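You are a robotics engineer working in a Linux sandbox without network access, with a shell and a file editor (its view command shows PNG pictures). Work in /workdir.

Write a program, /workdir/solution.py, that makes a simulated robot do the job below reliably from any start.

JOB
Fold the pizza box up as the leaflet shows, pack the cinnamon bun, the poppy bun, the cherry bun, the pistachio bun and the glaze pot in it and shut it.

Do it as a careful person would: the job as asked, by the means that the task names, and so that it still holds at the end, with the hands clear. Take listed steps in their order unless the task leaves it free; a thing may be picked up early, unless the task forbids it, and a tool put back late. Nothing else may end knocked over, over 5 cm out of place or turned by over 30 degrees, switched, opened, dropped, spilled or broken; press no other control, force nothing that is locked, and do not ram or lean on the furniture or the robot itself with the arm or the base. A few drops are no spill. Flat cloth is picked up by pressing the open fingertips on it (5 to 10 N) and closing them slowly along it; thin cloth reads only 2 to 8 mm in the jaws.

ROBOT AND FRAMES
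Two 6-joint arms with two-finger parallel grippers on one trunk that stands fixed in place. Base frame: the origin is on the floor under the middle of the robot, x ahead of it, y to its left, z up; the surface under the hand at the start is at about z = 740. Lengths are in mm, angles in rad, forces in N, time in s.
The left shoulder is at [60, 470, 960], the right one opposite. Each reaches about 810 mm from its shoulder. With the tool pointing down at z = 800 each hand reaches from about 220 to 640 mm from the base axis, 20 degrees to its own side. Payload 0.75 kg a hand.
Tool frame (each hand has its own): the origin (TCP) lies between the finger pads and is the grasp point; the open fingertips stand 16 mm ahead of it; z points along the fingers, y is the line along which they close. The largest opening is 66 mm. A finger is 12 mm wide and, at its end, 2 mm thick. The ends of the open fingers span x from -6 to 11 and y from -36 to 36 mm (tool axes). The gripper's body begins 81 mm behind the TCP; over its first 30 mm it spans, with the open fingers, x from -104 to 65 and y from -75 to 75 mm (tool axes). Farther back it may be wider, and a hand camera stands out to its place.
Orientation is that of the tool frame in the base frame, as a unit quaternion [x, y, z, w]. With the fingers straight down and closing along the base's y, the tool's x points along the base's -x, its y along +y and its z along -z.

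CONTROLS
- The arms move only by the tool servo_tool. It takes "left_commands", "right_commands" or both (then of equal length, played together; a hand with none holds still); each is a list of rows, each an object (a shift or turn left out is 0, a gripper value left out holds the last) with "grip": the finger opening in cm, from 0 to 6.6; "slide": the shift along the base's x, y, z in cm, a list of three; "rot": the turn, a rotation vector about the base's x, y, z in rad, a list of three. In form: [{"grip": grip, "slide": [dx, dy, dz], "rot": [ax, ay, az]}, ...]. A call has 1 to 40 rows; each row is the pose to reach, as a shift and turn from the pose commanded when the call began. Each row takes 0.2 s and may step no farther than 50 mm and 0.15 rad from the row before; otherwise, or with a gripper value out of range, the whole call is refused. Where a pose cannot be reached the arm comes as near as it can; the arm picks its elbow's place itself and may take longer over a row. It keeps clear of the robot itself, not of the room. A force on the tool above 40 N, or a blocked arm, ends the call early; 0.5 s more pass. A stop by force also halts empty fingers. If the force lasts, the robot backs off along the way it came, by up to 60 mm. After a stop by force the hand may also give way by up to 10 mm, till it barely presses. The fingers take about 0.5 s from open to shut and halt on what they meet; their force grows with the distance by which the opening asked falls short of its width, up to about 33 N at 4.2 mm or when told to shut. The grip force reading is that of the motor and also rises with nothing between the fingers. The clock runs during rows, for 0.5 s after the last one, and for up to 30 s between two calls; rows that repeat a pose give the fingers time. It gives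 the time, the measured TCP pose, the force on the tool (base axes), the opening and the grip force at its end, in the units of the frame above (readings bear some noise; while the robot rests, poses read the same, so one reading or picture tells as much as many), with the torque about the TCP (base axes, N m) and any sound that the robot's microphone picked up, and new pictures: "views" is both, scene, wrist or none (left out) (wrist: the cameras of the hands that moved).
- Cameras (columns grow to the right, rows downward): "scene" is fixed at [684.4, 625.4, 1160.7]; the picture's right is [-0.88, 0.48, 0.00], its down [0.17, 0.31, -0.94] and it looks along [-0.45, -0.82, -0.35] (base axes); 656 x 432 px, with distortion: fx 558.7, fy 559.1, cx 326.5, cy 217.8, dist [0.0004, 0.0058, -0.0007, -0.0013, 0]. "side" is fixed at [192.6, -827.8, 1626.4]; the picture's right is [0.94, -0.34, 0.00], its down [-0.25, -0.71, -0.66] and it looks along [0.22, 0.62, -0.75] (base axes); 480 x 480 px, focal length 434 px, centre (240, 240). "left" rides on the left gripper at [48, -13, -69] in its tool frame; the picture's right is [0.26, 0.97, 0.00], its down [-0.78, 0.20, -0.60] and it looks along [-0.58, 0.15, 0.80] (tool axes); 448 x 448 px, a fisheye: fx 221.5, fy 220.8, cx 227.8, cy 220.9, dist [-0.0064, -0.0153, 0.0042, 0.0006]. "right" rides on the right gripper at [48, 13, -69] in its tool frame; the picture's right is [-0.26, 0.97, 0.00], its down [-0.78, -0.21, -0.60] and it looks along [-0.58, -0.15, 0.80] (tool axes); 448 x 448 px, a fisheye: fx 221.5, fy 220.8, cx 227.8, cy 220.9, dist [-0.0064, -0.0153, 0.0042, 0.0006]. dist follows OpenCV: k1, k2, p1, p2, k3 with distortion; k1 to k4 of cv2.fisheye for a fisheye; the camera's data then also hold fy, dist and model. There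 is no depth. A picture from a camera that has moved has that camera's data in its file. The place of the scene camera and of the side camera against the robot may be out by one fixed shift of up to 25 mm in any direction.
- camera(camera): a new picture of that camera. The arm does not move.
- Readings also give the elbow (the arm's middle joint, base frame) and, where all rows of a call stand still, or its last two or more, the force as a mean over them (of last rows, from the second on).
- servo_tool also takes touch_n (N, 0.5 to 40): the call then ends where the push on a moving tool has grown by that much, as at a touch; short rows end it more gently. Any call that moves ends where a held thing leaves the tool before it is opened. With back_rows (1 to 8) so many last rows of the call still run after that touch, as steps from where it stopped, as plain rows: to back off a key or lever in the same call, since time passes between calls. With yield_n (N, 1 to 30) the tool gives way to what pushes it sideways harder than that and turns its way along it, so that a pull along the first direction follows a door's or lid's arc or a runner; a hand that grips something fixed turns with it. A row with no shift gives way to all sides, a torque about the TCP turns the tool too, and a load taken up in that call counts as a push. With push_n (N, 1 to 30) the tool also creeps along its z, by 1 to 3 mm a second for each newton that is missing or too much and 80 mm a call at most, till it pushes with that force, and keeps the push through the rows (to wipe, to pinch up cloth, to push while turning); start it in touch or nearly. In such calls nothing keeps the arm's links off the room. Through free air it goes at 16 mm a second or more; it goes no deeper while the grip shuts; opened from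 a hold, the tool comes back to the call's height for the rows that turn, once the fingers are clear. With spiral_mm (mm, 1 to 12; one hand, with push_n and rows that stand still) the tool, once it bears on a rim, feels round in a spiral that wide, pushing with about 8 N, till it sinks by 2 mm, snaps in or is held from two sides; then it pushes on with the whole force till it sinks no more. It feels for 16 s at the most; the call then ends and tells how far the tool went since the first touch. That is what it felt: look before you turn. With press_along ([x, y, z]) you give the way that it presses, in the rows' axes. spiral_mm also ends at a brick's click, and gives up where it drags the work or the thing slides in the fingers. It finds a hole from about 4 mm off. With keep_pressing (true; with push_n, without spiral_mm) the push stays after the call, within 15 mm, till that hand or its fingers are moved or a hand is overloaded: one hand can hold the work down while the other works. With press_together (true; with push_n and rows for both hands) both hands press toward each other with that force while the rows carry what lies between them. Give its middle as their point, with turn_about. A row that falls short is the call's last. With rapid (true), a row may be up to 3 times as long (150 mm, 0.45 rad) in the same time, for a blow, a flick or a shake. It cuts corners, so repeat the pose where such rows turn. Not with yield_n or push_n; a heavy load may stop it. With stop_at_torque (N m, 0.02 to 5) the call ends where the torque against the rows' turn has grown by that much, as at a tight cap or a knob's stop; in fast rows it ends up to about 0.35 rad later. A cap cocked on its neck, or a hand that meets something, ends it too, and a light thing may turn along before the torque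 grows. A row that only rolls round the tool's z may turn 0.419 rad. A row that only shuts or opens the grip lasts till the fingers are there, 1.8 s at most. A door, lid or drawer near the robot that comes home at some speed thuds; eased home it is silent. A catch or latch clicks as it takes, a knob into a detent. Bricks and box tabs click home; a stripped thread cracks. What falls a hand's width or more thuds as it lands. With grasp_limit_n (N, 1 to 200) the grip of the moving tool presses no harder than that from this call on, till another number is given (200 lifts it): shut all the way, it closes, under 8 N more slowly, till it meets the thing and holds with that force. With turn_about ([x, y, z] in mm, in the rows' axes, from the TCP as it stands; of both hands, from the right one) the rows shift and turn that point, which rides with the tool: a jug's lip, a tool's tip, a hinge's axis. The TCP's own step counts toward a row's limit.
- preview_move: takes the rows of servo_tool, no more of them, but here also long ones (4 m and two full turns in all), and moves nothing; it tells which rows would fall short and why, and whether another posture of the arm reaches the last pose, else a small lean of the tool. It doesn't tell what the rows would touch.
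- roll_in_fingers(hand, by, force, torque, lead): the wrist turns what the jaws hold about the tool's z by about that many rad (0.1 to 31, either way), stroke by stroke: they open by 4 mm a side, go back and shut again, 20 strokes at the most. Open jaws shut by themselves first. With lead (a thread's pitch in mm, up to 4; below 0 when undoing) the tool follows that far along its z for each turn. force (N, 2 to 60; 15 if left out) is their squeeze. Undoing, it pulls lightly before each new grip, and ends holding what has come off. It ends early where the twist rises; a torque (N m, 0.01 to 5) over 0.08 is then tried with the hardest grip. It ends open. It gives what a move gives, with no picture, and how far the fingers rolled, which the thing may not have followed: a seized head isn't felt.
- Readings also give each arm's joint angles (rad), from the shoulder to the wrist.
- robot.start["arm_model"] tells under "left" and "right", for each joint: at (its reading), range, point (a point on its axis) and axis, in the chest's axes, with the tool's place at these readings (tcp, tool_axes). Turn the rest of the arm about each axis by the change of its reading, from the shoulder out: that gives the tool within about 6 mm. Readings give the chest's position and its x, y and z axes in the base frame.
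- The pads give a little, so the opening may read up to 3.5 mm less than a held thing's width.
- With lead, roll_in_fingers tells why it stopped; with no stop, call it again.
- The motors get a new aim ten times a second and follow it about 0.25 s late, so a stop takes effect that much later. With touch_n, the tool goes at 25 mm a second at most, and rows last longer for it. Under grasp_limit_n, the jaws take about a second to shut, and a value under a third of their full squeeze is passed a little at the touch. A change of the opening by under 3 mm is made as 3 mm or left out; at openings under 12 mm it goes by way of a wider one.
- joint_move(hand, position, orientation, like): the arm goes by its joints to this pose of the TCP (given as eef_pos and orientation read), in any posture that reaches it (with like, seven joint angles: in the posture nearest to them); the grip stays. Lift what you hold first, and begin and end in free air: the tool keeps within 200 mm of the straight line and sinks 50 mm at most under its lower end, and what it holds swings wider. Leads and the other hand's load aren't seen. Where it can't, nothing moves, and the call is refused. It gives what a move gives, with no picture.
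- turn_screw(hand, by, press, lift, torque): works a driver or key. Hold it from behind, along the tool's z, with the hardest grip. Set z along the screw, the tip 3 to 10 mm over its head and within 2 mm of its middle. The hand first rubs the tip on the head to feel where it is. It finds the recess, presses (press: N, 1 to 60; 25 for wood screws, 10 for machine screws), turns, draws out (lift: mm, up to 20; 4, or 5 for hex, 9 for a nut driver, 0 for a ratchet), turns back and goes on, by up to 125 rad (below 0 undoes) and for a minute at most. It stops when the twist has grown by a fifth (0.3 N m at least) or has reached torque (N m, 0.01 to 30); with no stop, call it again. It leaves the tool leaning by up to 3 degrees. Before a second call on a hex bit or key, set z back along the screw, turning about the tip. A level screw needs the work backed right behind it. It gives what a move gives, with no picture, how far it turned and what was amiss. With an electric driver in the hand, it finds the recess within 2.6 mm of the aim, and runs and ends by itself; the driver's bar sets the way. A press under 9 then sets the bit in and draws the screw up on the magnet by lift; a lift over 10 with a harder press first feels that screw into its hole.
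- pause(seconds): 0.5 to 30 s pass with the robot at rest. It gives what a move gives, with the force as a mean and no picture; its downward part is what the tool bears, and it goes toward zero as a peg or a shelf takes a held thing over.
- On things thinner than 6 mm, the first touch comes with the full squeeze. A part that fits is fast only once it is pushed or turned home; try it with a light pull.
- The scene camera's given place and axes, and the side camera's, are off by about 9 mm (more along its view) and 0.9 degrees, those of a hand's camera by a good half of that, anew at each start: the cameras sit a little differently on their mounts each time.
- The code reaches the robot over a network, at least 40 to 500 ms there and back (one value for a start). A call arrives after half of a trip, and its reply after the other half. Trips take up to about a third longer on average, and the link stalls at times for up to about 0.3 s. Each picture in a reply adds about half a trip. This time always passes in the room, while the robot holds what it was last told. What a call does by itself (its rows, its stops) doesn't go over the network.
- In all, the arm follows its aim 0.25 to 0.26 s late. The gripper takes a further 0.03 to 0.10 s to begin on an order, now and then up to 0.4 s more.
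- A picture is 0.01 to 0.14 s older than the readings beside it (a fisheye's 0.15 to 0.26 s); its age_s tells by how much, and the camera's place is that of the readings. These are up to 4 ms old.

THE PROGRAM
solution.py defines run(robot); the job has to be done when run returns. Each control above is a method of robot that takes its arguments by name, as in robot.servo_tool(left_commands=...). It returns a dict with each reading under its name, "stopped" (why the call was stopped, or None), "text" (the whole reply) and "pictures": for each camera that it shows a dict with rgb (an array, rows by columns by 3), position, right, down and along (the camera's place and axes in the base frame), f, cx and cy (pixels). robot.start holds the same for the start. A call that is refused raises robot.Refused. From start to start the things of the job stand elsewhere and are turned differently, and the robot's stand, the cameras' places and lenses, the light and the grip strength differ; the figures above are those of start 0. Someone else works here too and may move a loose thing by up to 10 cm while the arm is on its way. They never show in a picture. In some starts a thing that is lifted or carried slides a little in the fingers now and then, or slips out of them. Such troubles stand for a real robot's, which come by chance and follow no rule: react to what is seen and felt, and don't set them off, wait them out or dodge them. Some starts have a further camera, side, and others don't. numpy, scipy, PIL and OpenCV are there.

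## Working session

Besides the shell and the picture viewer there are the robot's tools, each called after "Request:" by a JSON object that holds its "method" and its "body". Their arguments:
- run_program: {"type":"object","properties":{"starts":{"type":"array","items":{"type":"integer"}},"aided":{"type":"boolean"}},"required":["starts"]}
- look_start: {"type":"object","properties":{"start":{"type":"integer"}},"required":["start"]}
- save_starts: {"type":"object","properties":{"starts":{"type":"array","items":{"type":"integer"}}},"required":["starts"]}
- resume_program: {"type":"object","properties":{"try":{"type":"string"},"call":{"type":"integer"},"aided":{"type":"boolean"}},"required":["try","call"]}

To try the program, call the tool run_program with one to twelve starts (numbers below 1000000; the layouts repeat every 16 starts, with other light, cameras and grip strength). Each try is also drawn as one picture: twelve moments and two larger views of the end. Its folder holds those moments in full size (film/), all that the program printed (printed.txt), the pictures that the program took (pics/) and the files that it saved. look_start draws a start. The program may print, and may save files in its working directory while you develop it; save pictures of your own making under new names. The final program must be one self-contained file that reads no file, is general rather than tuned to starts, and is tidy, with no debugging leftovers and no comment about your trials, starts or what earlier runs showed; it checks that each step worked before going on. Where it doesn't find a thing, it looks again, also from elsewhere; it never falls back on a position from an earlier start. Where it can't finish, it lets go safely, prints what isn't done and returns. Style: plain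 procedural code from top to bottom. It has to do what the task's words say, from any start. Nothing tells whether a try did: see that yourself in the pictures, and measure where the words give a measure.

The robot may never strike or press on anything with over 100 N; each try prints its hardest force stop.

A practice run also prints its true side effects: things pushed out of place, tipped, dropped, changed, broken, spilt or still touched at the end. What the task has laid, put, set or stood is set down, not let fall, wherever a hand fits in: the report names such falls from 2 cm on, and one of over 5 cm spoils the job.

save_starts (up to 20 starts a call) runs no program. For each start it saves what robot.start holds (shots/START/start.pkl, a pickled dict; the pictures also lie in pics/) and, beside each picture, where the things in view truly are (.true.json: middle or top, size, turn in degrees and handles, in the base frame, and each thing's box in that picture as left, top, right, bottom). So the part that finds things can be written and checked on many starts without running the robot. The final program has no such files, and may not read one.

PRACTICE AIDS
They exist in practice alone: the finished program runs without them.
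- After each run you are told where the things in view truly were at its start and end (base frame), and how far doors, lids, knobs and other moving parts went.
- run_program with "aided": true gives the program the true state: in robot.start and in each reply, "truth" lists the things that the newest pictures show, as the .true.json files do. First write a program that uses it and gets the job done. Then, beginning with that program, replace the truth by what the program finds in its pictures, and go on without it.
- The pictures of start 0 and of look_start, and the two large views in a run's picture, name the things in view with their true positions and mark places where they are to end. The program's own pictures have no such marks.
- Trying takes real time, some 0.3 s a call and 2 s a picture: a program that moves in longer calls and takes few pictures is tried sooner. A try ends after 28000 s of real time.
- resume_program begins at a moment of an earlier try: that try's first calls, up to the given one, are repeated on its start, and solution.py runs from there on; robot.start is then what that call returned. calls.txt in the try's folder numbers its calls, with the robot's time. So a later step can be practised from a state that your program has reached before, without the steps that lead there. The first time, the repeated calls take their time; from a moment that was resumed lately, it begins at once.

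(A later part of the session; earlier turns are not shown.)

```bash
cd /workdir; cat see.py
```

```text
BOX = {"at": np.array([0.0, 0.0, TABLE]), "yaw": np.pi}
CARD = 3.0
OPEN = 66.0


def whole(half):
    return half + [(-x, y) for x, y in half[::-1]]


# The blank, laid flat with the floor's middle at the origin and the lid toward +y: each panel's parent and its
# outline, which begins and ends at the ends of its crease.
PANELS = {"floor": (None, whole([(91.5, -96.5), (91.5, 96.5)])),
          "front wall": ("floor", whole([(91.5, -96.5), (91.5, -149.5)])),
          "wall top": ("front wall", whole([(88.7, -149.5), (88.7, -156.3)])),
          "inner wall": ("wall top", whole([(88.7, -156.3), (86, -206), (67, -206), (66, -209), (34, -209), (33, -206)])),
          "back wall": ("floor", whole([(91.5, 96.5), (91.5, 149.7)])),
          "lid": ("back wall", whole([(87, 149.7), (87, 333.4)])),
          "flap": ("lid", whole([(81.5, 333.4), (70, 377.7)]))}
for word, sign in (("right", 1), ("left", -1)):
    for part, parent, outline in (
            ("side", "floor", [(91.5, -93.3), (144.5, -93.3), (144.5, 93.3), (91.5, 93.3)]),
            ("front ear", word + " side", [(94, -93.3), (94, -152.5), (132.5, -152.5), (142.5, -133), (142.5, -93.3)]),
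            ("back ear", word + " side", [(94, 93.3), (94, 152.5), (132.5, 152.5), (142.5, 133), (142.5, 93.3)]),
            ("wing", "lid", [(87, 156.5), (97, 159.5), (107, 168.5), (115, 180.5), (131.5, 206.5), (131.5, 309.5), (87, 326.5)])):
        PANELS[word + " " + part] = (parent, [(sign * x, y) for x, y in outline])
ANGLE = dict.fromkeys(PANELS, 0.0)
BLANK = {}
CAL_SPREAD = np.array([0.02, 0.01, 0.02, 0.04, 0.04, 0.04, 6, 6, 3, 6, 6, 6, 0.02, 0.02, 0.02])


def on_box(x, y, z=0.0):
    return BOX["at"] + rot_z(BOX["yaw"]) @ [x, y, z]


def box_way(x, y, z=0.0):
    return rot_z(BOX["yaw"]) @ [x, y, z]


def draw_blank():
    """Draws the flat blank as a map of panels and spreads marks along its cut edges and creases."""
    label, marks, hinges = np.full((1200, 640), -1, np.int32), [], []
    for index, (parent, outline) in enumerate(PANELS.values()):
        cv2.fillPoly(label, [np.round(2 * np.array(outline) + [320, 430]).astype(np.int32)], index)
    for index, (name, (parent, outline)) in enumerate(PANELS.items()):
        corners = np.c_[outline, np.zeros(len(outline))]
        children = [i for i, panel in enumerate(PANELS.values()) if panel[0] == name]
        for i, (a, b) in enumerate(zip(corners, np.roll(corners, -1, 0))):
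            out = np.cross(unit(b - a), UP) * np.sign(cv2.contourArea(np.float32(outline), True))
            crease, count = i == len(corners) - 1, int(np.linalg.norm(b - a) / 7)
            for point in (a + (b - a) * (k + 0.5) / count for k in range(count)):
                column, row = np.round(2 * (point + 1.2 * out)[:2] + [320, 430]).astype(int)
                if label[row, column] not in children:
                    marks.append((index, list(PANELS).index(parent) if crease and parent else index, point, out))
        hinges.append((a, np.cross(UP, out)))
    BLANK.update(zip(("panel", "partner", "point", "out"), map(np.array, zip(*marks))), label=label, hinges=hinges)


def panel_frames():
    """Axes and origin of each panel's middle plane, such that flat coordinates hold in it."""
    frames = {None: (rot_z(BOX["yaw"]), BOX["at"] + CARD / 2 * UP)}
    for (name, (parent, _)), (point, axis) in zip(PANELS.items(), BLANK["hinges"]):
        R, origin = frames[parent]
        folded = R @ cv2.Rodrigues(axis * ANGLE[name])[0]
        frames[name] = folded, origin + (R - folded) @ point
    return map(np.array, zip(*(frames[name] for name in PANELS)))


def eye(view):
    """Axes and place of the camera that took a picture."""
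    arm = ARM[view["hand"]]
    tip, R = true_pose(view["hand"], view["q"])
    axes = R @ arm["mount"][0] @ cv2.Rodrigues(arm["cal"][12:])[0]
    return axes @ cv2.Rodrigues(view["nudge"][3:])[0], tip + R @ (arm["mount"][1] + arm["cal"][9:12]) + axes @ view["nudge"][:3]


def pixels(view, points):
    axes, place = eye(view)
    x, y, z = np.moveaxis((points - place) @ axes, -1, 0)
    lens, radius = view["lens"], np.hypot(x, y) + 1e-9
    angle = np.minimum(np.arctan2(radius, z), 1.5)
    scale = angle * np.polyval(np.r_[lens["dist"][::-1], 1], angle ** 2) / radius
    return np.stack([lens["cx"] + lens["f"] * x * scale, lens["cy"] + lens["fy"] * y * scale], -1)


def sample(image, at):
    return map_coordinates(image, [at[..., 1], at[..., 0]], order=1)


def as_view(hand, q, picture):
    """Card is yellower than wood, which shows in "tint" whatever the shade; "free" is what the black hands leave of the picture."""
    rgb = picture["rgb"]
    logs = np.log(cv2.GaussianBlur(rgb.astype(np.float32), (0, 0), 0.7) + 4)
    red, green, blue = np.moveaxis(logs, -1, 0)
    black = ((red < np.log(48)) | ((red < np.log(85)) & (red - blue < 0.42))).astype(np.uint8)
    black = cv2.dilate(cv2.morphologyEx(black, cv2.MORPH_OPEN, np.ones((5, 5))), np.ones((7, 7)))
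    return {"hand": hand, "q": q, "nudge": np.zeros(6), "lens": picture, "logs": logs, "free": np.float32(1 - black),
            "tint": green - red - 0.45 * (blue - green), "light": (red + green) / 2}


def card_depth(place, points):
    """How far before these points (behind them, if below zero) the line of sight from a place first meets card."""
    axes, origins = panel_frames()
    start = np.einsum("pi,pij->pj", place - origins, axes)[:, None]
    ways = np.einsum("ni,pij->pnj", points - place, axes)
    part = -start[..., 2] / np.where(np.abs(ways[..., 2]) < 1e-6, 1e-6, ways[..., 2])
    column, row = np.moveaxis(np.clip(2 * (start + part[..., None] * ways)[..., :2] + [320.5, 430.5], 0, [639, 1199]).astype(int), -1, 0)
    met = (BLANK["label"][row, column] == np.arange(len(PANELS))[:, None]) & (part > 0)
    return (1 - np.where(met, part, np.inf).min(0)) * np.linalg.norm(points - place, axis=1)


def mark_points(index, face):
    """Marks of the blank on the card's inner (+1) or outer (-1) face; at a crease, where the two panels' faces meet."""
    axes, origins = panel_frames()
    own, normal, other = BLANK["panel"][index], axes[BLANK["panel"][index], :, 2], axes[BLANK["partner"][index], :, 2]
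    mitre = (normal + other) / np.maximum(1 + (normal * other).sum(1), 0.7)[:, None]
    return origins[own] + np.einsum("nij,nj->ni", axes[own], BLANK["point"][index]) + CARD / 2 * face[:, None] * mitre


def visible_marks(view, names=PANELS):
    """The marks on these panels that a picture should show: their numbers, the face on which they show, their pixels,
    the picture's direction across the edge, and whether card stands there against something else."""
    index = np.flatnonzero(np.isin(BLANK["panel"], [list(PANELS).index(name) for name in names]))
    axes, place = next(panel_frames())[BLANK["panel"][index]], eye(view)[1]
    middle, out = mark_points(index, np.zeros(len(index))), np.einsum("nij,nj->ni", axes, BLANK["out"][index])
    across = np.cross(np.cross(out, axes[:, :, 2]), middle - place)
    across *= (np.sign((across * out).sum(1)) / np.linalg.norm(across, axis=1))[:, None]
    bare = np.isinf(card_depth(place, middle + 4 * across)) & (BLANK["partner"][index] == BLANK["panel"][index])
    face = np.sign((np.where(bare[:, None], across, place - middle) * axes[:, :, 2]).sum(1))
    points = mark_points(index, face)
    at = pixels(view, points)
    along = pixels(view, points + np.cross(out, axes[:, :, 2])) - at
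    normal = along[:, ::-1] * [-1, 1] / np.linalg.norm(along, axis=1)[:, None]
    normal *= np.sign(((pixels(view, points + across) - at) * normal).sum(1))[:, None]
    facing = np.abs(((place - middle) * axes[:, :, 2]).sum(1)) / np.linalg.norm(place - middle, axis=1)
    keep = (card_depth(place, points + across) < 2 + 2 / (facing + 0.1)) & (sample(view["free"], at) > 0.99) & (np.linalg.norm(along, axis=1) > 0.2)
    keep &= (facing > 0.08) & (bare | (points[:, 2] > TABLE + 0.4 * CARD))
    return index[keep], face[keep], at[keep], normal[keep], bare[keep]


def edges_across(view, at, normal, bare, reach):
    """Offsets, up to reach pixels either way, and strengths of the edges found across each mark."""
    offsets = np.arange(-reach - 3, reach + 3.1, 0.5)
    grid = at[:, None, None] + offsets[:, None, None] * normal[:, None, None] + np.arange(-3, 3.1, 1.5)[:, None] * (normal[:, ::-1] * [-1, 1])[:, None, None]
    tint, light = sample(view["tint"], grid).mean(2), sample(view["light"], grid).mean(2)
    shading = np.maximum(gaussian_filter1d(light, 2.6, order=2) / 0.003, np.abs(gaussian_filter1d(light, 2.0, order=1)) / 0.02)
    strength = np.maximum(np.where(bare[:, None], -gaussian_filter1d(tint, 2.4, order=1) / 0.006, shading), 0)
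    before, here, after = strength[:, 5:-7], strength[:, 6:-6], strength[:, 7:-5]
    peak = (here > before) & (here >= after) & (sample(view["free"], grid[:, 6:-6, 2]) > 0.99)
    return offsets[6:-6] + peak * 0.25 * (before - after) / np.minimum(before - 2 * here + after, -1e-9), peak * here ** 3 / (0.4 + here ** 3)


def agreement(views, names=PANELS, blur=1.0):
    """For each mark of these panels in sight, how well an edge in the picture bears it out, from 0 to 1."""
    rates = []
    for view in views:
        offsets, strengths = edges_across(view, *visible_marks(view, names)[2:], int(2.5 * blur + 1))
        rates.append((strengths * np.exp(-0.5 * (offsets / blur) ** 2)).max(1))
    return np.concatenate(rates)


def fit_edges(views, unknowns, blurs, names=PANELS):
    """Adjusts unknowns, given as (holder, key, expected value, spread), till the box's edges lie on those in the pictures."""
    spread = np.array([unknown[3] for unknown in unknowns])
    for blur in blurs:
        marks = [visible_marks(view, names) for view in views]
        found = [edges_across(view, *seen[2:], int(2.5 * blur + 1)) for view, seen in zip(views, marks)]
        offsets, strengths = (np.concatenate(part) for part in zip(*found))
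        slopes = []
        for holder, key, _, size in unknowns:
            holder[key] += size / 1000
            slopes.append(np.concatenate([((pixels(view, mark_points(index, face)) - at) * normal).sum(1) * 1000
                                          for view, (index, face, at, normal, _) in zip(views, marks)]))
            holder[key] -= size / 1000
        slopes, change = np.array(slopes).T, np.zeros(len(unknowns))
        pull = np.array([expected - holder[key] for holder, key, expected, _ in unknowns]) / spread
        for _ in range(5):
            weights = strengths * np.exp(-0.5 * ((offsets - (slopes @ change)[:, None]) / blur) ** 2)
            total = weights.sum(1)
            weighted = slopes.T * (total / (total + 0.15) / (2 * blur) ** 2)
            change = np.linalg.solve(weighted @ slopes + np.eye(len(change)), weighted @ ((weights * offsets).sum(1) / (total + 1e-9)) + pull)
        for (holder, key, _, size), part in zip(unknowns, change):
            holder[key] += part * size


def box_unknowns():
    return [(BOX["at"], 0, BOX["at"][0], 30.0), (BOX["at"], 1, BOX["at"][1], 30.0), (BOX, "yaw", BOX["yaw"], 0.2)]


def nudge_unknowns(views, shift, swing):
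    return [(view["nudge"], i, 0.0, shift if i < 3 else swing) for view in views for i in range(6)]


def search_box(views, reach, swing, stride, count=1):
    """The places and turns, around the box's last known one, with the best contrast of tint along its outline."""
    steps = np.arange(-reach, reach + 1, stride)
    shifts = np.stack(np.meshgrid(steps, steps, [0]), -1).reshape(-1, 1, 3)
    turns, score, places = np.arange(-swing, swing + 1e-3, stride / 220), 0, []
    for view in views:
        index = np.arange(0, len(BLANK["panel"]), 2)
        middle = mark_points(index, np.zeros(len(index)))
        out = stride * np.einsum("nij,nj->ni", next(panel_frames())[BLANK["panel"][index]], BLANK["out"][index])
        place = eye(view)[1] if reach < 150 else BOX["at"] + 1e4 * UP
        outline = np.isinf(card_depth(place, middle + out)) & np.isfinite(card_depth(place, middle - out))
        tint, rates = np.where(view["free"] > 0, cv2.GaussianBlur(view["tint"], (0, 0), 1.2), np.nan), []
        for angle in turns:
            inside, outside = (pixels(view, (points[outline] - BOX["at"]) @ rot_z(angle).T + BOX["at"] + shifts) for points in (middle - out, middle + out))
            inside, outside = (cv2.remap(tint, np.float32(at), None, cv2.INTER_NEAREST, borderValue=np.nan) for at in (inside, outside))
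            rates.append(np.nansum(np.clip((inside - outside) / 0.07, -1, 1) - 0.2, axis=1))
        score = score + np.array(rates)
    for _ in range(count):
        i, j = np.unravel_index(score.argmax(), score.shape)
        places.append({"at": BOX["at"] + shifts[j, 0], "yaw": (BOX["yaw"] + turns[i]) % (2 * np.pi)})
        score[np.hypot(200 * (turns - turns[i])[:, None], np.linalg.norm(shifts[:, 0] - shifts[j, 0], axis=1)) < 2.6 * stride] = -np.inf
    return places
```

```bash
cd /workdir; cat look.py; cat tmp/full.py
```

```text
def view_pose(target, slope, heading, distance):
    """The pose from which a hand's camera sees a point clear of the fingers; slope is the run of its sight per unit of fall."""
    R = tool_axes(np.r_[0.7 * np.asarray(slope), -1], (np.cos(heading), np.sin(heading), 0)) @ rot_y(0.12)
    return target - distance * unit(np.r_[slope, -1]) - R @ [48, 0, -85], R


def can_view(hand, pose):
    return pose[0][2] > TABLE + 90 and 260 < pose[0][0] < 420 + (pose[0][2] - TABLE) and leeway(hand, [pose, (pose[0] + 30 * UP, pose[1])]) > 0.03


def photograph(hand, pose=None):
    if pose:
        travel(hand, *pose, OPEN)
    wait(0.6)
    return as_view(hand, ARM[hand]["q"], NOW["robot"].camera(camera=hand)["pictures"][hand])


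def park(hand):
    travel(hand, np.array([340, 400 if hand == "left" else -480, TABLE + 220]), tool_axes(-UP, (0, 1, 0)))


def align(view):
    """Shifts the camera of a picture, whose place is known only roughly, till it shows the box where that is thought to be.
    Tells how well it then does."""
    (axes, place), fits = eye(view), []
    for guess in [BOX] + search_box([view], 60, 0.1, 10, 4):
        back = rot_z(BOX["yaw"] - guess["yaw"])
        view["nudge"][:] = np.r_[(BOX["at"] + back @ (place - guess["at"]) - place) @ axes, turn_between(np.eye(3), axes.T @ back @ axes)]
        fit_edges([view], nudge_unknowns([view], 20, 0.06), (14, 10, 7, 5, 3, 2, 1.5))
        rates = agreement([view])
        fits.append((rates.sum() / max(len(rates), 150), tuple(view["nudge"])))
        if fits[-1][0] > 0.5:
            break
    view["nudge"][:] = max(fits)[1]
    return max(fits)[0]


def calibrate(hand, span, count):
    """Learns how a hand and its camera truly lie from pictures of the box, taken from many sides; span is the stretch of
    the box to look at. The right hand also settles where the box is."""
    arm, views, chance = ARM[hand], [], np.random.default_rng(0)
    unknowns = [(arm["cal"], i, 0.0, spread) for i, spread in enumerate(CAL_SPREAD)] + (box_unknowns() if hand == "right" else [])
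    for _ in range(2 * count):
        poses = [view_pose(on_box(chance.uniform(-40, 40), chance.uniform(*span)), chance.uniform(-0.75, 0.75, 2),
                           chance.uniform(0, 2 * np.pi), chance.uniform(215, 300)) for _ in range(150)]
        poses = [pose for pose in poses if can_view(hand, pose) and abs(joints_for(hand, *pose)[5]) < 2.3][:25]
        taken = np.array([view["q"] for view in views] or [arm["q"]])
        view = photograph(hand, max(poses, key=lambda pose: np.linalg.norm((joints_for(hand, *pose) - taken) * [3, 3, 2, 2, 2, 0.6], axis=1).min()))
        fit = align(view)
        note("%.0f" % (100 * fit))
        if fit > 0.3:
            views.append(view)
        if len(views) == count:
            break
    for slack, blurs in ((4, (2, 2)), (1, (2, 1.5, 1.2, 1))):
        fit_edges(views, unknowns + nudge_unknowns(views, 0.5 * slack, 0.003 * slack), blurs)
    arm["aim"] = true_pose(hand)
    NOW.setdefault("usual fit", agreement(views).mean())
    return views


def family(name):
    """A panel and all that hangs on it."""
    return [name] + [member for child, (parent, _) in PANELS.items() if parent == name for member in family(child)]


def scan_angle(views, name, low, high):
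    """Sets a crease to the angle, in degrees between low and high, that the pictures bear out best."""
    rated = []
    for ANGLE[name] in np.radians(np.arange(low, high + 1, 3)):
        rated.append(((agreement(views, family(name), 1.5) - 0.3).sum(), ANGLE[name]))
    ANGLE[name] = max(rated)[1]


def track(views, ranges):
    """Fits the box's place and its creases to pictures; the creases in ranges may have changed a lot. Tells whether it fits."""
    place, angles, fits = dict(BOX), dict(ANGLE), []
    steady = [name for name in PANELS if not any(name in family(loose) for loose in ranges)]
    for search in ((36, 0.11, 6), None, (120, 0.5, 10, 5)):
        BOX.update(place)
        ANGLE.update(angles)
        for guess in search_box(views, *search) if search else [place]:
            BOX.update(guess, at=guess["at"].copy())
            ANGLE.update(angles)
            for view in views:
                view["nudge"][:] = 0
            fit_edges(views, box_unknowns(), (9, 6, 4, 2.5, 1.5), steady)
            for name, (low, high) in ranges.items():
                scan_angle(views, name, low, high)
            creases = [(ANGLE, name, angle, 0.1 if name in ranges else 0.04) for name, angle in ANGLE.items() if name in ranges or angle > 0.05]
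            fit_edges(views, box_unknowns() + creases + nudge_unknowns(views, 0.7, 0.004), (2.5, 1.5, 1.2, 1))
            fits.append((agreement(views).mean() / NOW["usual fit"], len(fits), dict(BOX), dict(ANGLE)))
            if fits[-1][0] > 0.88:
                break
        if max(fits)[0] > 0.88:
            break
    fit, _, found, found_angles = max(fits)
    NOW["fit"] = fit, len(fits)
    BOX.update(found if fit > 0.72 else place)
    ANGLE.update(found_angles if fit > 0.72 else angles)
    NOW["usual fit"] *= fit ** 0.3 if fit > 0.72 else 1
    return fit > 0.72


def take_views(hand, target, slopes, distance=250):
    """Pictures of a point from about these directions, as far as the hand can get there."""
    views = []
    for slope in slopes:
        rated = []
        for share in (1, 0.7, 0.4, 0, -0.4, -0.8):
            for heading in np.radians(np.arange(0, 360, 30)):
                for further in (0, 50):
                    away = np.r_[unit(target[:2] - (60, 470 if hand == "left" else -470)), 0]
                    pose = view_pose(target, (max(share, 0) * slope - min(share, 0) * away)[:2], heading, distance + further)
                    if can_view(hand, pose):
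                        rated.append((share - further / 400 - 0.1 * np.abs(joints_for(hand, *pose) - ARM[hand]["q"]).max(), len(rated), pose))
        if rated:
            views.append(photograph(hand, max(rated)[2]))
    return views


def look_at(name, ranges=None, hand="right"):
    """Finds the box again from two pictures of one of its panels, and that panel's angle; looks from elsewhere if need be."""
    ranges = {name: (0, 105)} if ranges is None else ranges
    outline = np.array(PANELS[name][1])
    for distance, spin in ((250, 0), (330, 0.8), (330, -2.4)):
        target = on_box(*np.clip(outline.mean(0), [-100, -110], [100, 340]), 15)
        out = rot_z(spin) @ box_way(*np.cross(BLANK["hinges"][list(PANELS).index(name)][1], UP))
        along = np.cross(UP, out)
        along *= np.sign(along @ (target - (60, 470 if hand == "left" else -470, 0)))
        note("", ("look", name))
        views = take_views(hand, target, (-0.65 * out + 0.15 * along, 0.3 * out + 0.6 * along), distance)
        if views and track(views, ranges):
            return views
    raise Stuck("the box is not to be seen")


GROUND = np.stack(np.meshgrid(np.arange(100, 800, 4.0), np.arange(-900, 500, 4.0), [TABLE]), -1)[:, :, 0]
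CHART = {}


def chart_table(views):
    """Maps how far each spot lies inside the table's edge, and how far from anything but the box that is on it."""
    hues, under = [], np.zeros(GROUND.shape[:2], bool)
    for view in views:
        at, place = np.float32(pixels(view, GROUND)), eye(view)[1]
        card = np.isfinite(card_depth(place, GROUND.reshape(-1, 3))).reshape(under.shape)
        card = cv2.dilate(card.astype(np.uint8), np.ones((5, 5))) > 0
        hidden = card | (sample(view["free"], at) < 0.99) | (np.linalg.norm(GROUND - place, axis=2) > 2.2 * (place[2] - TABLE))
        hues.append(np.ma.array(np.diff(cv2.remap(view["logs"], at, None, cv2.INTER_LINEAR)), mask=np.dstack([hidden] * 2)))
        under |= card
    hue = np.ma.median(np.ma.stack(hues), 0).filled(np.nan)
    wood = (np.abs(hue - np.nanmedian(hue[under], 0) + [0, 0.05]) < [0.11, 0.18]).all(2)
    parts = cv2.connectedComponents(cv2.morphologyEx(wood.astype(np.uint8), cv2.MORPH_OPEN, np.ones((4, 4))) | (under & np.isnan(hue[..., 0])))[1]
    joined = parts == np.bincount(parts[parts > 0]).argmax()
    table = cv2.fillConvexPoly(np.zeros(under.shape, np.uint8), cv2.convexHull(cv2.findNonZero((joined & wood).astype(np.uint8))), 1)
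    things = cv2.morphologyEx(cv2.erode(table, np.ones((7, 7))) & ~joined, cv2.MORPH_OPEN, np.ones((3, 3)))
    CHART["inside"] = 4 * (cv2.distanceTransform(table, cv2.DIST_L2, 5) - cv2.distanceTransform(1 - table, cv2.DIST_L2, 5))
    CHART["clear"] = 4 * (cv2.distanceTransform(1 - things, cv2.DIST_L2, 5) - cv2.distanceTransform(things, cv2.DIST_L2, 5))


def charted(kind, points):
    return sample(CHART[kind] + 500, (points[..., :2] - GROUND[0, 0, :2]) / 4) - 500
def stage1(robot):
    begin(robot); draw_blank(); NOW['sq']=SQ[int(robot.start['right_eef_pos'][0]*10)%2]; print('SQ',NOW['sq'],end=' ')
    park('left'); DB['tag']='survey'
    down=tool_axes(-UP,(0,1,0))
    sv=[photograph('right',(np.array([400,y,TABLE+290]),down@rot_y(-0.1)@rot_x(r))) for y,r in ((-450,0.1),(-130,-0.35),(-200,0))]
    BOX['at']=np.array([420.,-150,TABLE]); BOX.update(search_box(sv[2:],220,np.pi,14)[0])
    vs=calibrate('right',(-100,250),13)
    chart_table(sv+vs); checkpoint('sides')
    raise_flap('right side',80); raise_flap('left side',80); checkpoint('ears')
    for n in ('right front ear','left front ear','left back ear','right back ear'): turn_ear_in(n)
    checkpoint('V'); raise_flap('wall top',52); checkpoint('roll')
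    stage2()
SQ=(6,11)
def stage2():
    make_room('front wall',[('left',50,-96.5),('clear',50,-160),('clear',0,-160),('right',0,5)],0,20)
    park('right'); calibrate('left',(-120,0),12); park('left')
    look_at('front wall',{}); checkpoint('roll2')
    ok=roll_over(); park('left')
    if not ok: raise Stuck('no click')
    ANGLE.update({n:np.pi/2 for n in PANELS if 'front' in n or 'side' in n or n in ('wall top','inner wall')})
    look_at('front wall',{}); checkpoint('wings')
    for n in ('flap','right wing','left wing'): raise_flap(n,77)
    make_room('front wall',[('clear',90,-118),('clear',0,-118),('clear',-90,-118),('right',0,200)],5,1000,0.3); checkpoint('pack')
def board():
    park('right'); DB['tag']='board'; down=tool_axes(-UP,(0,1,0))
    for y,r in ((280,0),(120,0)): photograph('left',(np.array([420,y,TABLE+270]),down@rot_y(-0.15)@rot_x(r)))
    DB['tag']='thing'
    for k,t in list(TR.items()):
        if 'bun' in k or 'pot' in k: take_views('left',np.array(t['centre']),[np.zeros(3)],170)
def go(robot):
    try: stage1(robot)
    except Stuck as e: print('\nSTUCK',e)
    board()
def run(robot): guarded(robot,go)
```

```bash
cd /workdir; cat fold.py
```

```text
# Flaps that are raised off the table: the middle of the crease, the way the flap points, its width, and the places
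# along the crease where a hand may take it.
FLAPS = {"right side": ((91.5, 0), (1, 0), 53.0, (0, -40, 40)), "left side": ((-91.5, 0), (-1, 0), 53.0, (0, -40, 40)),
         "right wing": ((87, 258), (1, 0), 44.5, (0, -25, 25)), "left wing": ((-87, 258), (-1, 0), 44.5, (0, -25, 25)),
         "flap": ((0, 333.4), (0, 1), 44.3, (0, -35, 35)),
         "wall top": ((0, -149.5), (0, -1), 56.0, (0,)), "front wall": ((0, -96.5), (0, -1), 56.0, (0, -25, -50))}


def finger_at(point, R, offset, grip=None, force=None):
    """The step that puts the jaws' lowest corner, offset mm along their closing line, at a point."""
    return step(point - R @ [3.5 - 5 * np.tanh(12 * R[2, 0]), offset, 0], R, grip, force)


def flap_step(hold, tilt, u, z, offset, grip=None, press=0.0):
    """The hand tilts inward over a flap's crease. The point of the jaws that lies offset mm inward of their middle
    is u mm outside the crease and z mm over the table."""
    name, flip, lean, along = hold
    (x, y), (dx, dy) = FLAPS[name][:2]
    out = box_way(dx, dy)
    R = tool_axes(np.sin(tilt) * out - np.cos(tilt) * UP, flip * out) @ rot_y(lean)
    return finger_at(on_box(x + along * dy, y + along * dx, z) + u * out, R, -flip * offset, grip, -press * UP)


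PINCH_POSES = [(0, 25, 65, 0), (0, 25, 10, 0), (0, 0, 28, 0), (0.3, -8, 27, 0), (0.6, -16, 24, 0), (0.87, -21, 19, 0), (0.87, -35, 3, 4)]


def flap_hold(name, poses, hand="right"):
    """The best way for a hand to go through these poses at a flap, and its leeway."""
    rated = []
    for lean in (0, -0.17, 0.17, -0.35, 0.35, -0.5, 0.5):
        for along in FLAPS[name][3]:
            for flip in (1, -1):
                hold = (name, flip, lean, along)
                room = leeway(hand, [flap_step(hold, *pose) for pose in poses])
                rated.append((min(room, 0.12) - 0.15 * abs(lean) - abs(along) / 2000, room, hold))
    return max(rated)[:0:-1]


def come_down(pose, grip, clear=20):
    """Brings the right hand to just over a pose, trims it there and lowers it."""
    travel("right", pose[0] + clear * UP, pose[1], grip, TABLE + 110)
    settle("right")
    return move("right", pose[0], speed=50)


def tilt_at(name):
    along = true_pose("right")[1][:, 2]
    return np.arctan2(along @ box_way(*FLAPS[name][1]), -along[2])


def outer_height(name):
    tip, R = true_pose("right")
    return tip[2] + np.sign(R[:, 1] @ box_way(*FLAPS[name][1])) * R[2, 1] * ARM["right"]["width"] / 2


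def bite(name):
    """The outer finger slides over the table up to the flap's edge, the inner one stands on the card inside the crease,
    and the hand squeezes and tilts, which lifts the edge; then it lets the flap spring back."""
    arm, size, angle = ARM["right"], FLAPS[name][2], max(ANGLE[name], 0)
    flat = angle < np.radians(6)
    top = np.radians(33 if flat else 48)
    hold = flap_hold(name, [(-0.08, -5, 70, 33), (-0.08, -5, 3, 33)] + [(t, -18, 3, 30) for t in (top / 3, top / 1.5, top)])[0]
    reach = size * np.cos(angle) + 2 * np.sin(angle)
    width = min(OPEN, reach + 13)
    inset, level = width - reach, -0.04

    def sliding(u, press):
        return flap_step(hold, -0.085, reach + u, 0, -width / 2, width, press)

    def standing(tilt, w, grip, press):
        return flap_step(hold, tilt, -inset - 5, CARD, w / 2, grip, press)
    come_down(sliding(8, 3), width, 15 + size * np.sin(angle))
    follow({"right": [sliding(u, 3) for u in (8, 8, 5, 2, -1, -4, -5)] + [sliding(-5, 18)] * 2})
    if flat:
        ground = outer_height(name)
        for _ in range(4):
            follow({"right": [standing(level, width, width, 20)] * 2})
            gap = outer_height(name) - ground
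            note("g%.1f" % gap)
            if gap > 0.15:
                level -= (gap - 0.2) / width
                break
            level += 0.015
    if follow({"right": [standing(level, width, width, 20)] * 2 + [standing(level, width - 1, width - 12, 21)] * 4}, grasp_limit_n=6 if name == "wall top" else NOW.get("sq", 11)):
        note("c%.0f" % (arm["width"] - width))
        inside = np.clip(arm["width"] + 1.5 - reach, 1, inset)
        tilts = np.r_[-0.02, 0.02, np.linspace(0, top, int(top / 0.08) + 1)[1:]]
        rise = np.minimum(np.sin(angle) + (3 + inside * np.sin(tilts)) / size, 0.8)
        widths = size * np.sqrt(1 - rise ** 2) + inside * np.cos(tilts)
        widths += np.linspace(arm["width"] - widths[0], -3 * top, len(tilts))
        if follow({"right": [standing(t, w, w - 9 - 8 * t, 21 - 8 * t) for t, w in zip(tilts, widths)]}) and (arm["width"] > widths[-1] - 9 or not flat):
            wait(4)
        note("t%.0f" % (arm["width"] - widths[-1]), name)
    tilt = tilt_at(name)
    follow({"right": [standing(tilt, w, w, 6) for w in np.linspace(arm["width"], OPEN, 5)] + [standing(tilt, OPEN, OPEN, 6)]
            + [flap_step(hold, tilt * (1 - u), (inset + 12) * min(2 * u, 1) - inset - 5, CARD + 24 * u, OPEN / 2) for u in np.linspace(0, 1, 8)]})
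    move("right", arm["aim"][0] + 50 * UP)


def pinch_over(name):
    """Stands a half raised flap upright between the fingers and holds it bent far inward, so that it springs back to upright."""
    arm, size, angle = ARM["right"], FLAPS[name][2], ANGLE[name]
    hold = flap_hold(name, PINCH_POSES)[0]
    top, overlap = np.radians(15 if name == "wall top" else 52), 0.34 * size
    high = 0.9 * size + 2 - overlap
    low = np.clip(size * np.sin(angle) + 2 - overlap, CARD + 1, high)
    inner, outer = (low - 3) / np.tan(angle) - 2, size * np.cos(angle) + 2
    middle = (inner + outer) / 2
    come_down(flap_step(hold, 0, middle, low, 0), abs(outer - inner) + 16, overlap + 15)
    follow({"right": [flap_step(hold, 0, middle, low, 0, 0)] * 3
            + [flap_step(hold, 0, middle * (1 - u), low + (high - low) * u, 0, 0) for u in np.linspace(0, 1, 9)[1:]]
            + [flap_step(hold, 0, 0, high, 0, 0)] * 2 + [flap_step(hold, 0, 0, high - 2, 0, 0, 6)] * 2}, grasp_limit_n=200)
    note("r%.1f" % arm["width"], name)
    radius = true_pose("right")[0][2] - TABLE - 1.5

    def pinched(t, press):
        return flap_step(hold, t, -radius * np.sin(t), 1.5 + radius * np.cos(t), 0, 0, press)
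    if 0.8 < arm["width"] < 4:
        follow({"right": [pinched(t, 6) for t in np.linspace(0, top, 10)] + [pinched(top, 6)]})
        wait(7)
        note("o", name)
        follow({"right": [pinched(t, 2) for t in np.linspace(tilt_at(name), top - 0.8, 7)]})
        ANGLE[name] = 0.635 * (top + 1.4)
    move("right", arm["aim"][0], grip=30 if arm["width"] < 4 else OPEN, hold=3)
    move("right", arm["aim"][0] - 60 * arm["aim"][1][:, 2])


def ear_step(corner, flip, degrees, width, z=CARD, press=0.0):
    """One finger stands on the floor inside a corner; the other is swung round it, from outside the side wall inward.
    The hand first leans back, so that the standing finger props the side wall, and at the end away from that wall."""
    sx, sy = corner

    def ahead(a):
        return box_way(-sx * np.sin(np.radians(a)), sy * np.cos(np.radians(a)))
    way, bias = ahead(degrees - 90), 0.08 * flip * sx * sy
    lean = np.interp(degrees, (75, 150), (-0.1, 0.27)) + bias
    upright = np.interp(-bias, (-0.1, 0.27), (75, 150))
    R = tool_axes(0.06 * way - np.tan(lean) * ahead(degrees) - UP, flip * way)
    point = on_box(65.5 * sx, 51.7 * sy, z) - 5 * (1 - np.tanh(12 * lean)) * ahead(upright)
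    return finger_at(point, R, -flip * width / 2, width if width > 3 else 0, -press * UP)


EAR_SWEEP = [(a, np.interp(a, (66, 80, 95, 120, 135, 150), (66, 57, 44, 25, 14, 2))) for a in range(30, 151, 6)]


def ear_hold(corner):
    return max((leeway("right", [ear_step(corner, flip, *EAR_SWEEP[0], 75)] + [ear_step(corner, flip, *s) for s in EAR_SWEEP[::2]]), flip)
               for flip in (1, -1))[::-1]


def fold_ear(corner):
    arm = ARM["right"]
    flip, room = ear_hold(corner)
    travel("right", *ear_step(corner, flip, *EAR_SWEEP[0], 75)[:2], OPEN, TABLE + 90)
    settle("right")
    follow({"right": line(arm["aim"], ear_step(corner, flip, *EAR_SWEEP[0]), 70) + [ear_step(corner, flip, *EAR_SWEEP[0], press=18)] * 2})
    for i in range(0, len(EAR_SWEEP), 4):
        follow({"right": [ear_step(corner, flip, *s, press=20) for s in EAR_SWEEP[i:i + 4]]}, grasp_limit_n=200)
    wait(5)
    note("e", corner)
    follow({"right": [ear_step(corner, flip, *s, press=12) for s in ((144, 11), (138, 19), (132, 27), (126, 34), (120, 41), (114, 47), (108, 53))]})
    move("right", arm["aim"][0] + 75 * UP)


def drag_box(at):
    """Presses the fingertips on the box's floor and draws it over the table to a new place."""
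    old = BOX["at"].copy()
    count = int(np.linalg.norm(at - old) / 12) + 1

    def plan(closing, lean, spot):
        R = tool_axes(-UP, box_way(*closing)) @ rot_y(lean)
        path = [finger_at(old + (at - old) * u + box_way(0, spot, CARD), R, 0, 20, -18 * UP) for u in np.arange(count + 1) / count]
        return min(leeway("right", path[::3] + path[-1:]), 0.12) - 0.15 * abs(lean) - spot / 2000, path
    path = max((plan(closing, lean, spot) for closing in ((1, 0), (-1, 0), (0, 1), (0, -1))
                for lean in (0, -0.3, 0.3) for spot in (0, 50)), key=lambda rated: rated[0])[1]
    come_down(path[0], 20)
    follow({"right": path[:1] * 2 + path + path[-1:]})
    move("right", path[-1][0] + 70 * UP)
    BOX["at"] = at


def slide_box(walls, at, yaw):
    """Takes one of these standing walls between the fingers and slides the box over the table to a new place."""
    old, old_yaw = BOX["at"].copy(), BOX["yaw"]
    count = int(max(np.linalg.norm(at - old) / 14, abs(yaw - old_yaw) / 0.04)) + 1

    def plan(hold):
        path, tilt = [], ANGLE[hold[0]] + 0.05 - np.pi / 2
        for u in np.arange(count + 1) / count:
            BOX["at"], BOX["yaw"] = old + (at - old) * u, old_yaw + (yaw - old_yaw) * u
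            path.append(flap_step(hold, tilt, -28 * np.sin(tilt), 28 * np.cos(tilt), 0, 0))
        return min(leeway("right", path[::3] + path[-1:]), 0.12) - 0.15 * abs(hold[2]) - abs(hold[3]) / 2000, path
    path = max((plan((name, flip, lean, along)) for name in walls for lean in (0, -0.3, 0.3) for along in FLAPS[name][3] for flip in (1, -1)),
               key=lambda rated: rated[0])[1]
    tip, R = path[0][:2]
    travel("right", tip - 45 * R[:, 2], R, 40, TABLE + 110)
    settle("right")
    move("right", tip, speed=70)
    follow({"right": [path[0]] * 4 + path + path[-1:]}, grasp_limit_n=200)
    move("right", path[-1][0], grip=30, hold=2)
    move("right", path[-1][0] - 50 * path[-1][1][:, 2])


def room_at(needs, gap, at, yaw):
    """The least margin, in mm, with the box at these places. A need is a kind and a point of the box: the right or the
    left hand has to reach it, the table has to be under it, or it has to be clear; the card keeps a gap from other things."""
    def spots(points):
        return at[:, None] + np.array(points, float) @ rot_z(yaw).T
    index = np.arange(0, len(BLANK["panel"]), 3)
    card = (mark_points(index, np.zeros(len(index))) - BOX["at"]) @ rot_z(BOX["yaw"])
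    margins = [charted("clear", spots(card)) - gap + 15 * (card[:, 2] > 20), charted("inside", spots([(80, -80, 0), (80, 80, 0), (0, 240, 0)]))]
    for kind, x, y in needs:
        spot = spots([(x, y, 0)])
        reach = np.hypot(spot[..., 0] - 60, spot[..., 1] - (470 if kind == "left" else -470))
        margins.append(615 - reach if kind == "left" else np.min([590 - reach, reach - 230, spot[..., 0] - 205], 0) if kind == "right" else charted(kind, spot))
    return np.hstack(margins).min(1)


def best_place(needs, gap, turnable, pull):
    """The place and turn that leave the most room, drawn toward the left shoulder by pull, on a way that is clear."""
    old, old_yaw, rated = BOX["at"], BOX["yaw"], []
    places = np.stack(np.meshgrid(np.arange(300, 540, 6.0), np.arange(-420, 60, 6.0), [TABLE]), -1).reshape(-1, 3)
    for yaw in np.pi + np.radians(np.arange(-18, 25, 6)) if turnable else [old_yaw]:
        way = np.min([room_at([], 3, old + (places - old) * u, old_yaw + (yaw - old_yaw) * u) for u in (0.25, 0.5, 0.75)], 0)
        rates = (np.minimum(room_at(needs, gap, places, yaw), 5 if pull else 40) + 3 * np.minimum(way, 0) - 25 * abs(yaw - np.pi)
                 - 0.02 * np.linalg.norm(places - old, axis=1) - pull * np.hypot(places[:, 0] - 60, places[:, 1] - 470))
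        rated.append((rates.max(), yaw, places[rates.argmax()]))
    return max(rated)[:0:-1]


def make_room(name, needs, gap, enough=0.0, pull=0.0):
    """Moves the box, if it has too little room for the next piece of work, and looks at the named panel again."""
    for _ in range(3):
        walls = [wall for wall in ("right side", "left side") if ANGLE[wall] > 1.1]
        room = room_at(needs, gap, BOX["at"][None], BOX["yaw"])[0]
        if room > enough and (abs(BOX["yaw"] - np.pi) < 0.45 or not walls):
            return
        at, yaw = best_place(needs, gap, bool(walls), pull)
        note("[room %.0f>%.0f to %d,%d y%.0f]" % (room, room_at(needs, gap, at[None], yaw)[0], at[0], at[1], np.degrees(yaw)))
        if np.linalg.norm(at - BOX["at"]) < 9 and abs(yaw - BOX["yaw"]) < 0.06:
            return
        if walls:
            slide_box(walls, at, yaw)
        else:
            drag_box(at)
        look_at(name, {})


def raise_flap(name, least):
    """Works at a flap, by the means that suits its angle, till it keeps at least that many degrees."""
    crease, out, size = np.array(FLAPS[name][0]), np.array(FLAPS[name][1]), FLAPS[name][2]
    needs = [("right", *crease), ("right", *crease + 0.6 * size * out), ("inside", *crease + (size + 14) * out), ("clear", *crease + (size + 36) * out)]
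    for _ in range(14):
        look_at(name)
        if ANGLE[name] > np.radians(least):
            return
        make_room(name, needs, 18)
        if ANGLE[name] < np.radians(29):
            bite(name)
        else:
            pinch_over(name)
    raise Stuck("the %s does not stay up" % name)


def turn_ear_in(name):
    corner = 1 if "right" in name else -1, 1 if "back" in name else -1
    for _ in range(4):
        look_at(name)
        if ANGLE[name] > np.radians(72):
            return
        make_room(name, [("right", 65 * corner[0], 52 * corner[1]), ("clear", 150 * corner[0], 80 * corner[1])], 8)
        fold_ear(corner)
        ANGLE[name] = np.radians(84)
    raise Stuck("the %s does not stay in" % name)


def hold_floor(y, press):
    """The right hand's fingertips hold the box's floor down, the hand leaning back over the lid."""
    rated = []
    for lean in (0.5, 0.35):
        R = tool_axes(box_way(0, -np.sin(lean), -np.cos(lean)), box_way(1, 0))
        R = R if R[:, 0] @ box_way(0, -1) > 0 else R @ rot_z(np.pi)
        pose = finger_at(on_box(0, y, CARD), R, 0, 40, -press * UP)
        rated.append((min(leeway("right", [pose]), 0.1) + lean / 10, pose))
    pose = max(rated, key=lambda r: r[0])[1]
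    come_down(pose, 40, 30)
    follow({"right": [pose] * 3})


def lifting(wall, grip=0, back=0):
    """The jaws hold the inner wall near its edge, while the front wall stands at that angle."""
    way = min(wall + ANGLE["wall top"], 1.71)
    return way - np.pi / 2, 53 * np.cos(wall) + (38 + back) * np.cos(way), 1.5 + 53 * np.sin(wall) + (38 + back) * np.sin(way), 0, grip


def ploughing(wall, gap=0, back=0):
    """The back of the inner finger lies under the top of the front wall, which stands at that angle."""
    slant = np.interp(wall, (0.6, 1.1), (0.62, 0.8))
    face = slant - 0.35
    offset = 3.5 + gap + max(0, 9 * np.sin(wall + face - np.pi / 2))
    u = 55 * np.cos(wall) + (back - 9) * np.sin(face) + offset * np.cos(face)
    z = 1.5 + 55 * np.sin(wall) + (back - 9) * np.cos(face) - offset * np.sin(face)
    return -slant, u, z, 7, 14, 0


def folding(degrees):
    """The outer finger props the upright front wall; the inner one has brought the inner wall round by that angle from flat."""
    slope, tilt, lever = np.radians(degrees), np.interp(degrees, (150, 215), (0.8, 0)), np.interp(degrees, (180, 250), (25, 39))
    u = -6.5 + lever * np.cos(slope) + 1.5 * np.sin(slope)
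    z = np.interp(degrees, (145, 190), (58, 54)) + lever * np.sin(slope) - 1.5 * np.cos(slope)
    width = (1.5 - u) / np.cos(tilt)
    return -tilt, u, z, width / 2, width, np.interp(degrees, (165, 220), (0, 6))


CLIMB = [(3, 50, 14), (3, 54, 14), (1.5, 57, 17), (-2, 60, 20), (-6, 62, 23), (-10, 64, 26), (-14, 66, 29), (-18, 68, 32), (-22, 70, 36), (-26, 71, 40)]


def roll_over():
    """While the right hand holds the floor, the left one creases the front wall, brings it upright, folds the inner wall
    down over the ears and strokes it down till its tabs click home."""
    arm, name = ARM["left"], "front wall"
    hold = flap_hold(name, [lifting(0, back=45), lifting(0), lifting(1.25), ploughing(0.6, 12, 50), ploughing(0.6, 12)]
                     + [folding(degrees) for degrees in (150, 180, 215, 250)] + [(0, 1.5, 65, -15)], "left")[0]

    def go(poses, **options):
        return follow({"left": [flap_step(hold, *pose) for pose in poses]}, **options)

    def come(over, pose, grip):
        travel("left", *flap_step(hold, *over)[:2], grip, TABLE + 130)
        settle("left")
        move("left", flap_step(hold, *pose)[0], speed=60)
    hold_floor(5, 18)
    if ANGLE[name] < np.radians(25):
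        come(lifting(ANGLE[name], back=45), lifting(ANGLE[name]), 34)
        go([lifting(ANGLE[name])] * 5, grasp_limit_n=200)
        note("w%.1f" % arm["width"], "roll")
        if 0.8 < arm["width"] < 4:
            go([lifting(wall) for wall in np.linspace(ANGLE[name], 1.25, 20)])
            wait(5)
            note("", "roll")
            go([lifting(wall) for wall in np.linspace(1.25, 0.7, 7)])
            ANGLE[name] = 0.6
        move("left", arm["aim"][0], grip=34, hold=2)
        move("left", arm["aim"][0] - 40 * arm["aim"][1][:, 2])
        note("", "roll")
    if ANGLE[name] > 0.4:
        come(ploughing(ANGLE[name], 12, 50), ploughing(ANGLE[name], 8), 14)
        path = [ploughing(wall) for wall in np.linspace(ANGLE[name], np.pi / 2, 12)]
        path += [(-0.8, u, z, width / 2, width, 0) for u, z, width in CLIMB] + [folding(degrees) for degrees in range(150, 251, 5)]
        for i in range(0, len(path), 4):
            if not go(path[i:i + 4], grasp_limit_n=200):
                break
            note("F%.0f" % NOW["reply"]["left_force"][2], "roll")
        for squeeze in (9, 12, 15):
            for width in (18, 15, 12, 9, 7, 7):
                go([(0, 1.5, 16, -max(width, arm["width"] - 2) / 2, min(width, arm["width"]) - 2, 3)] * 3, grasp_limit_n=200)
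                note("w%.1f g%.0f" % (arm["width"], NOW["reply"]["left_gripper_force"]), "roll")
                if arm["width"] < 10:
                    break
            go([(0, 1.5, 16, -4.5, 0, 3)] * 3 + [(0, 1.5, z, -4.5, 0, 2 * squeeze) for z in (16, 14, 12, 10, 8, 8)], grasp_limit_n=squeeze)
            note("S w%.1f z%.1f F%.0f " % (arm["width"], true_pose("left")[0][2] - TABLE, NOW["reply"]["left_force"][2]), "roll")
            note("", "heard")
            go([(0, 1.5, 9, -width / 2, width, 2) for width in (9, 14, 14, 18, 22)])
            note("", "heard")
            if NOW["clicks"] >= 2:
                break
        go([(0, 1.5, 12, -13, 30)] * 2 + [(0, 1.5, z, -11, 30) for z in (30, 48, 66)])
    move("right", ARM["right"]["aim"][0] + 90 * UP)
    return NOW["clicks"] >= 2
```

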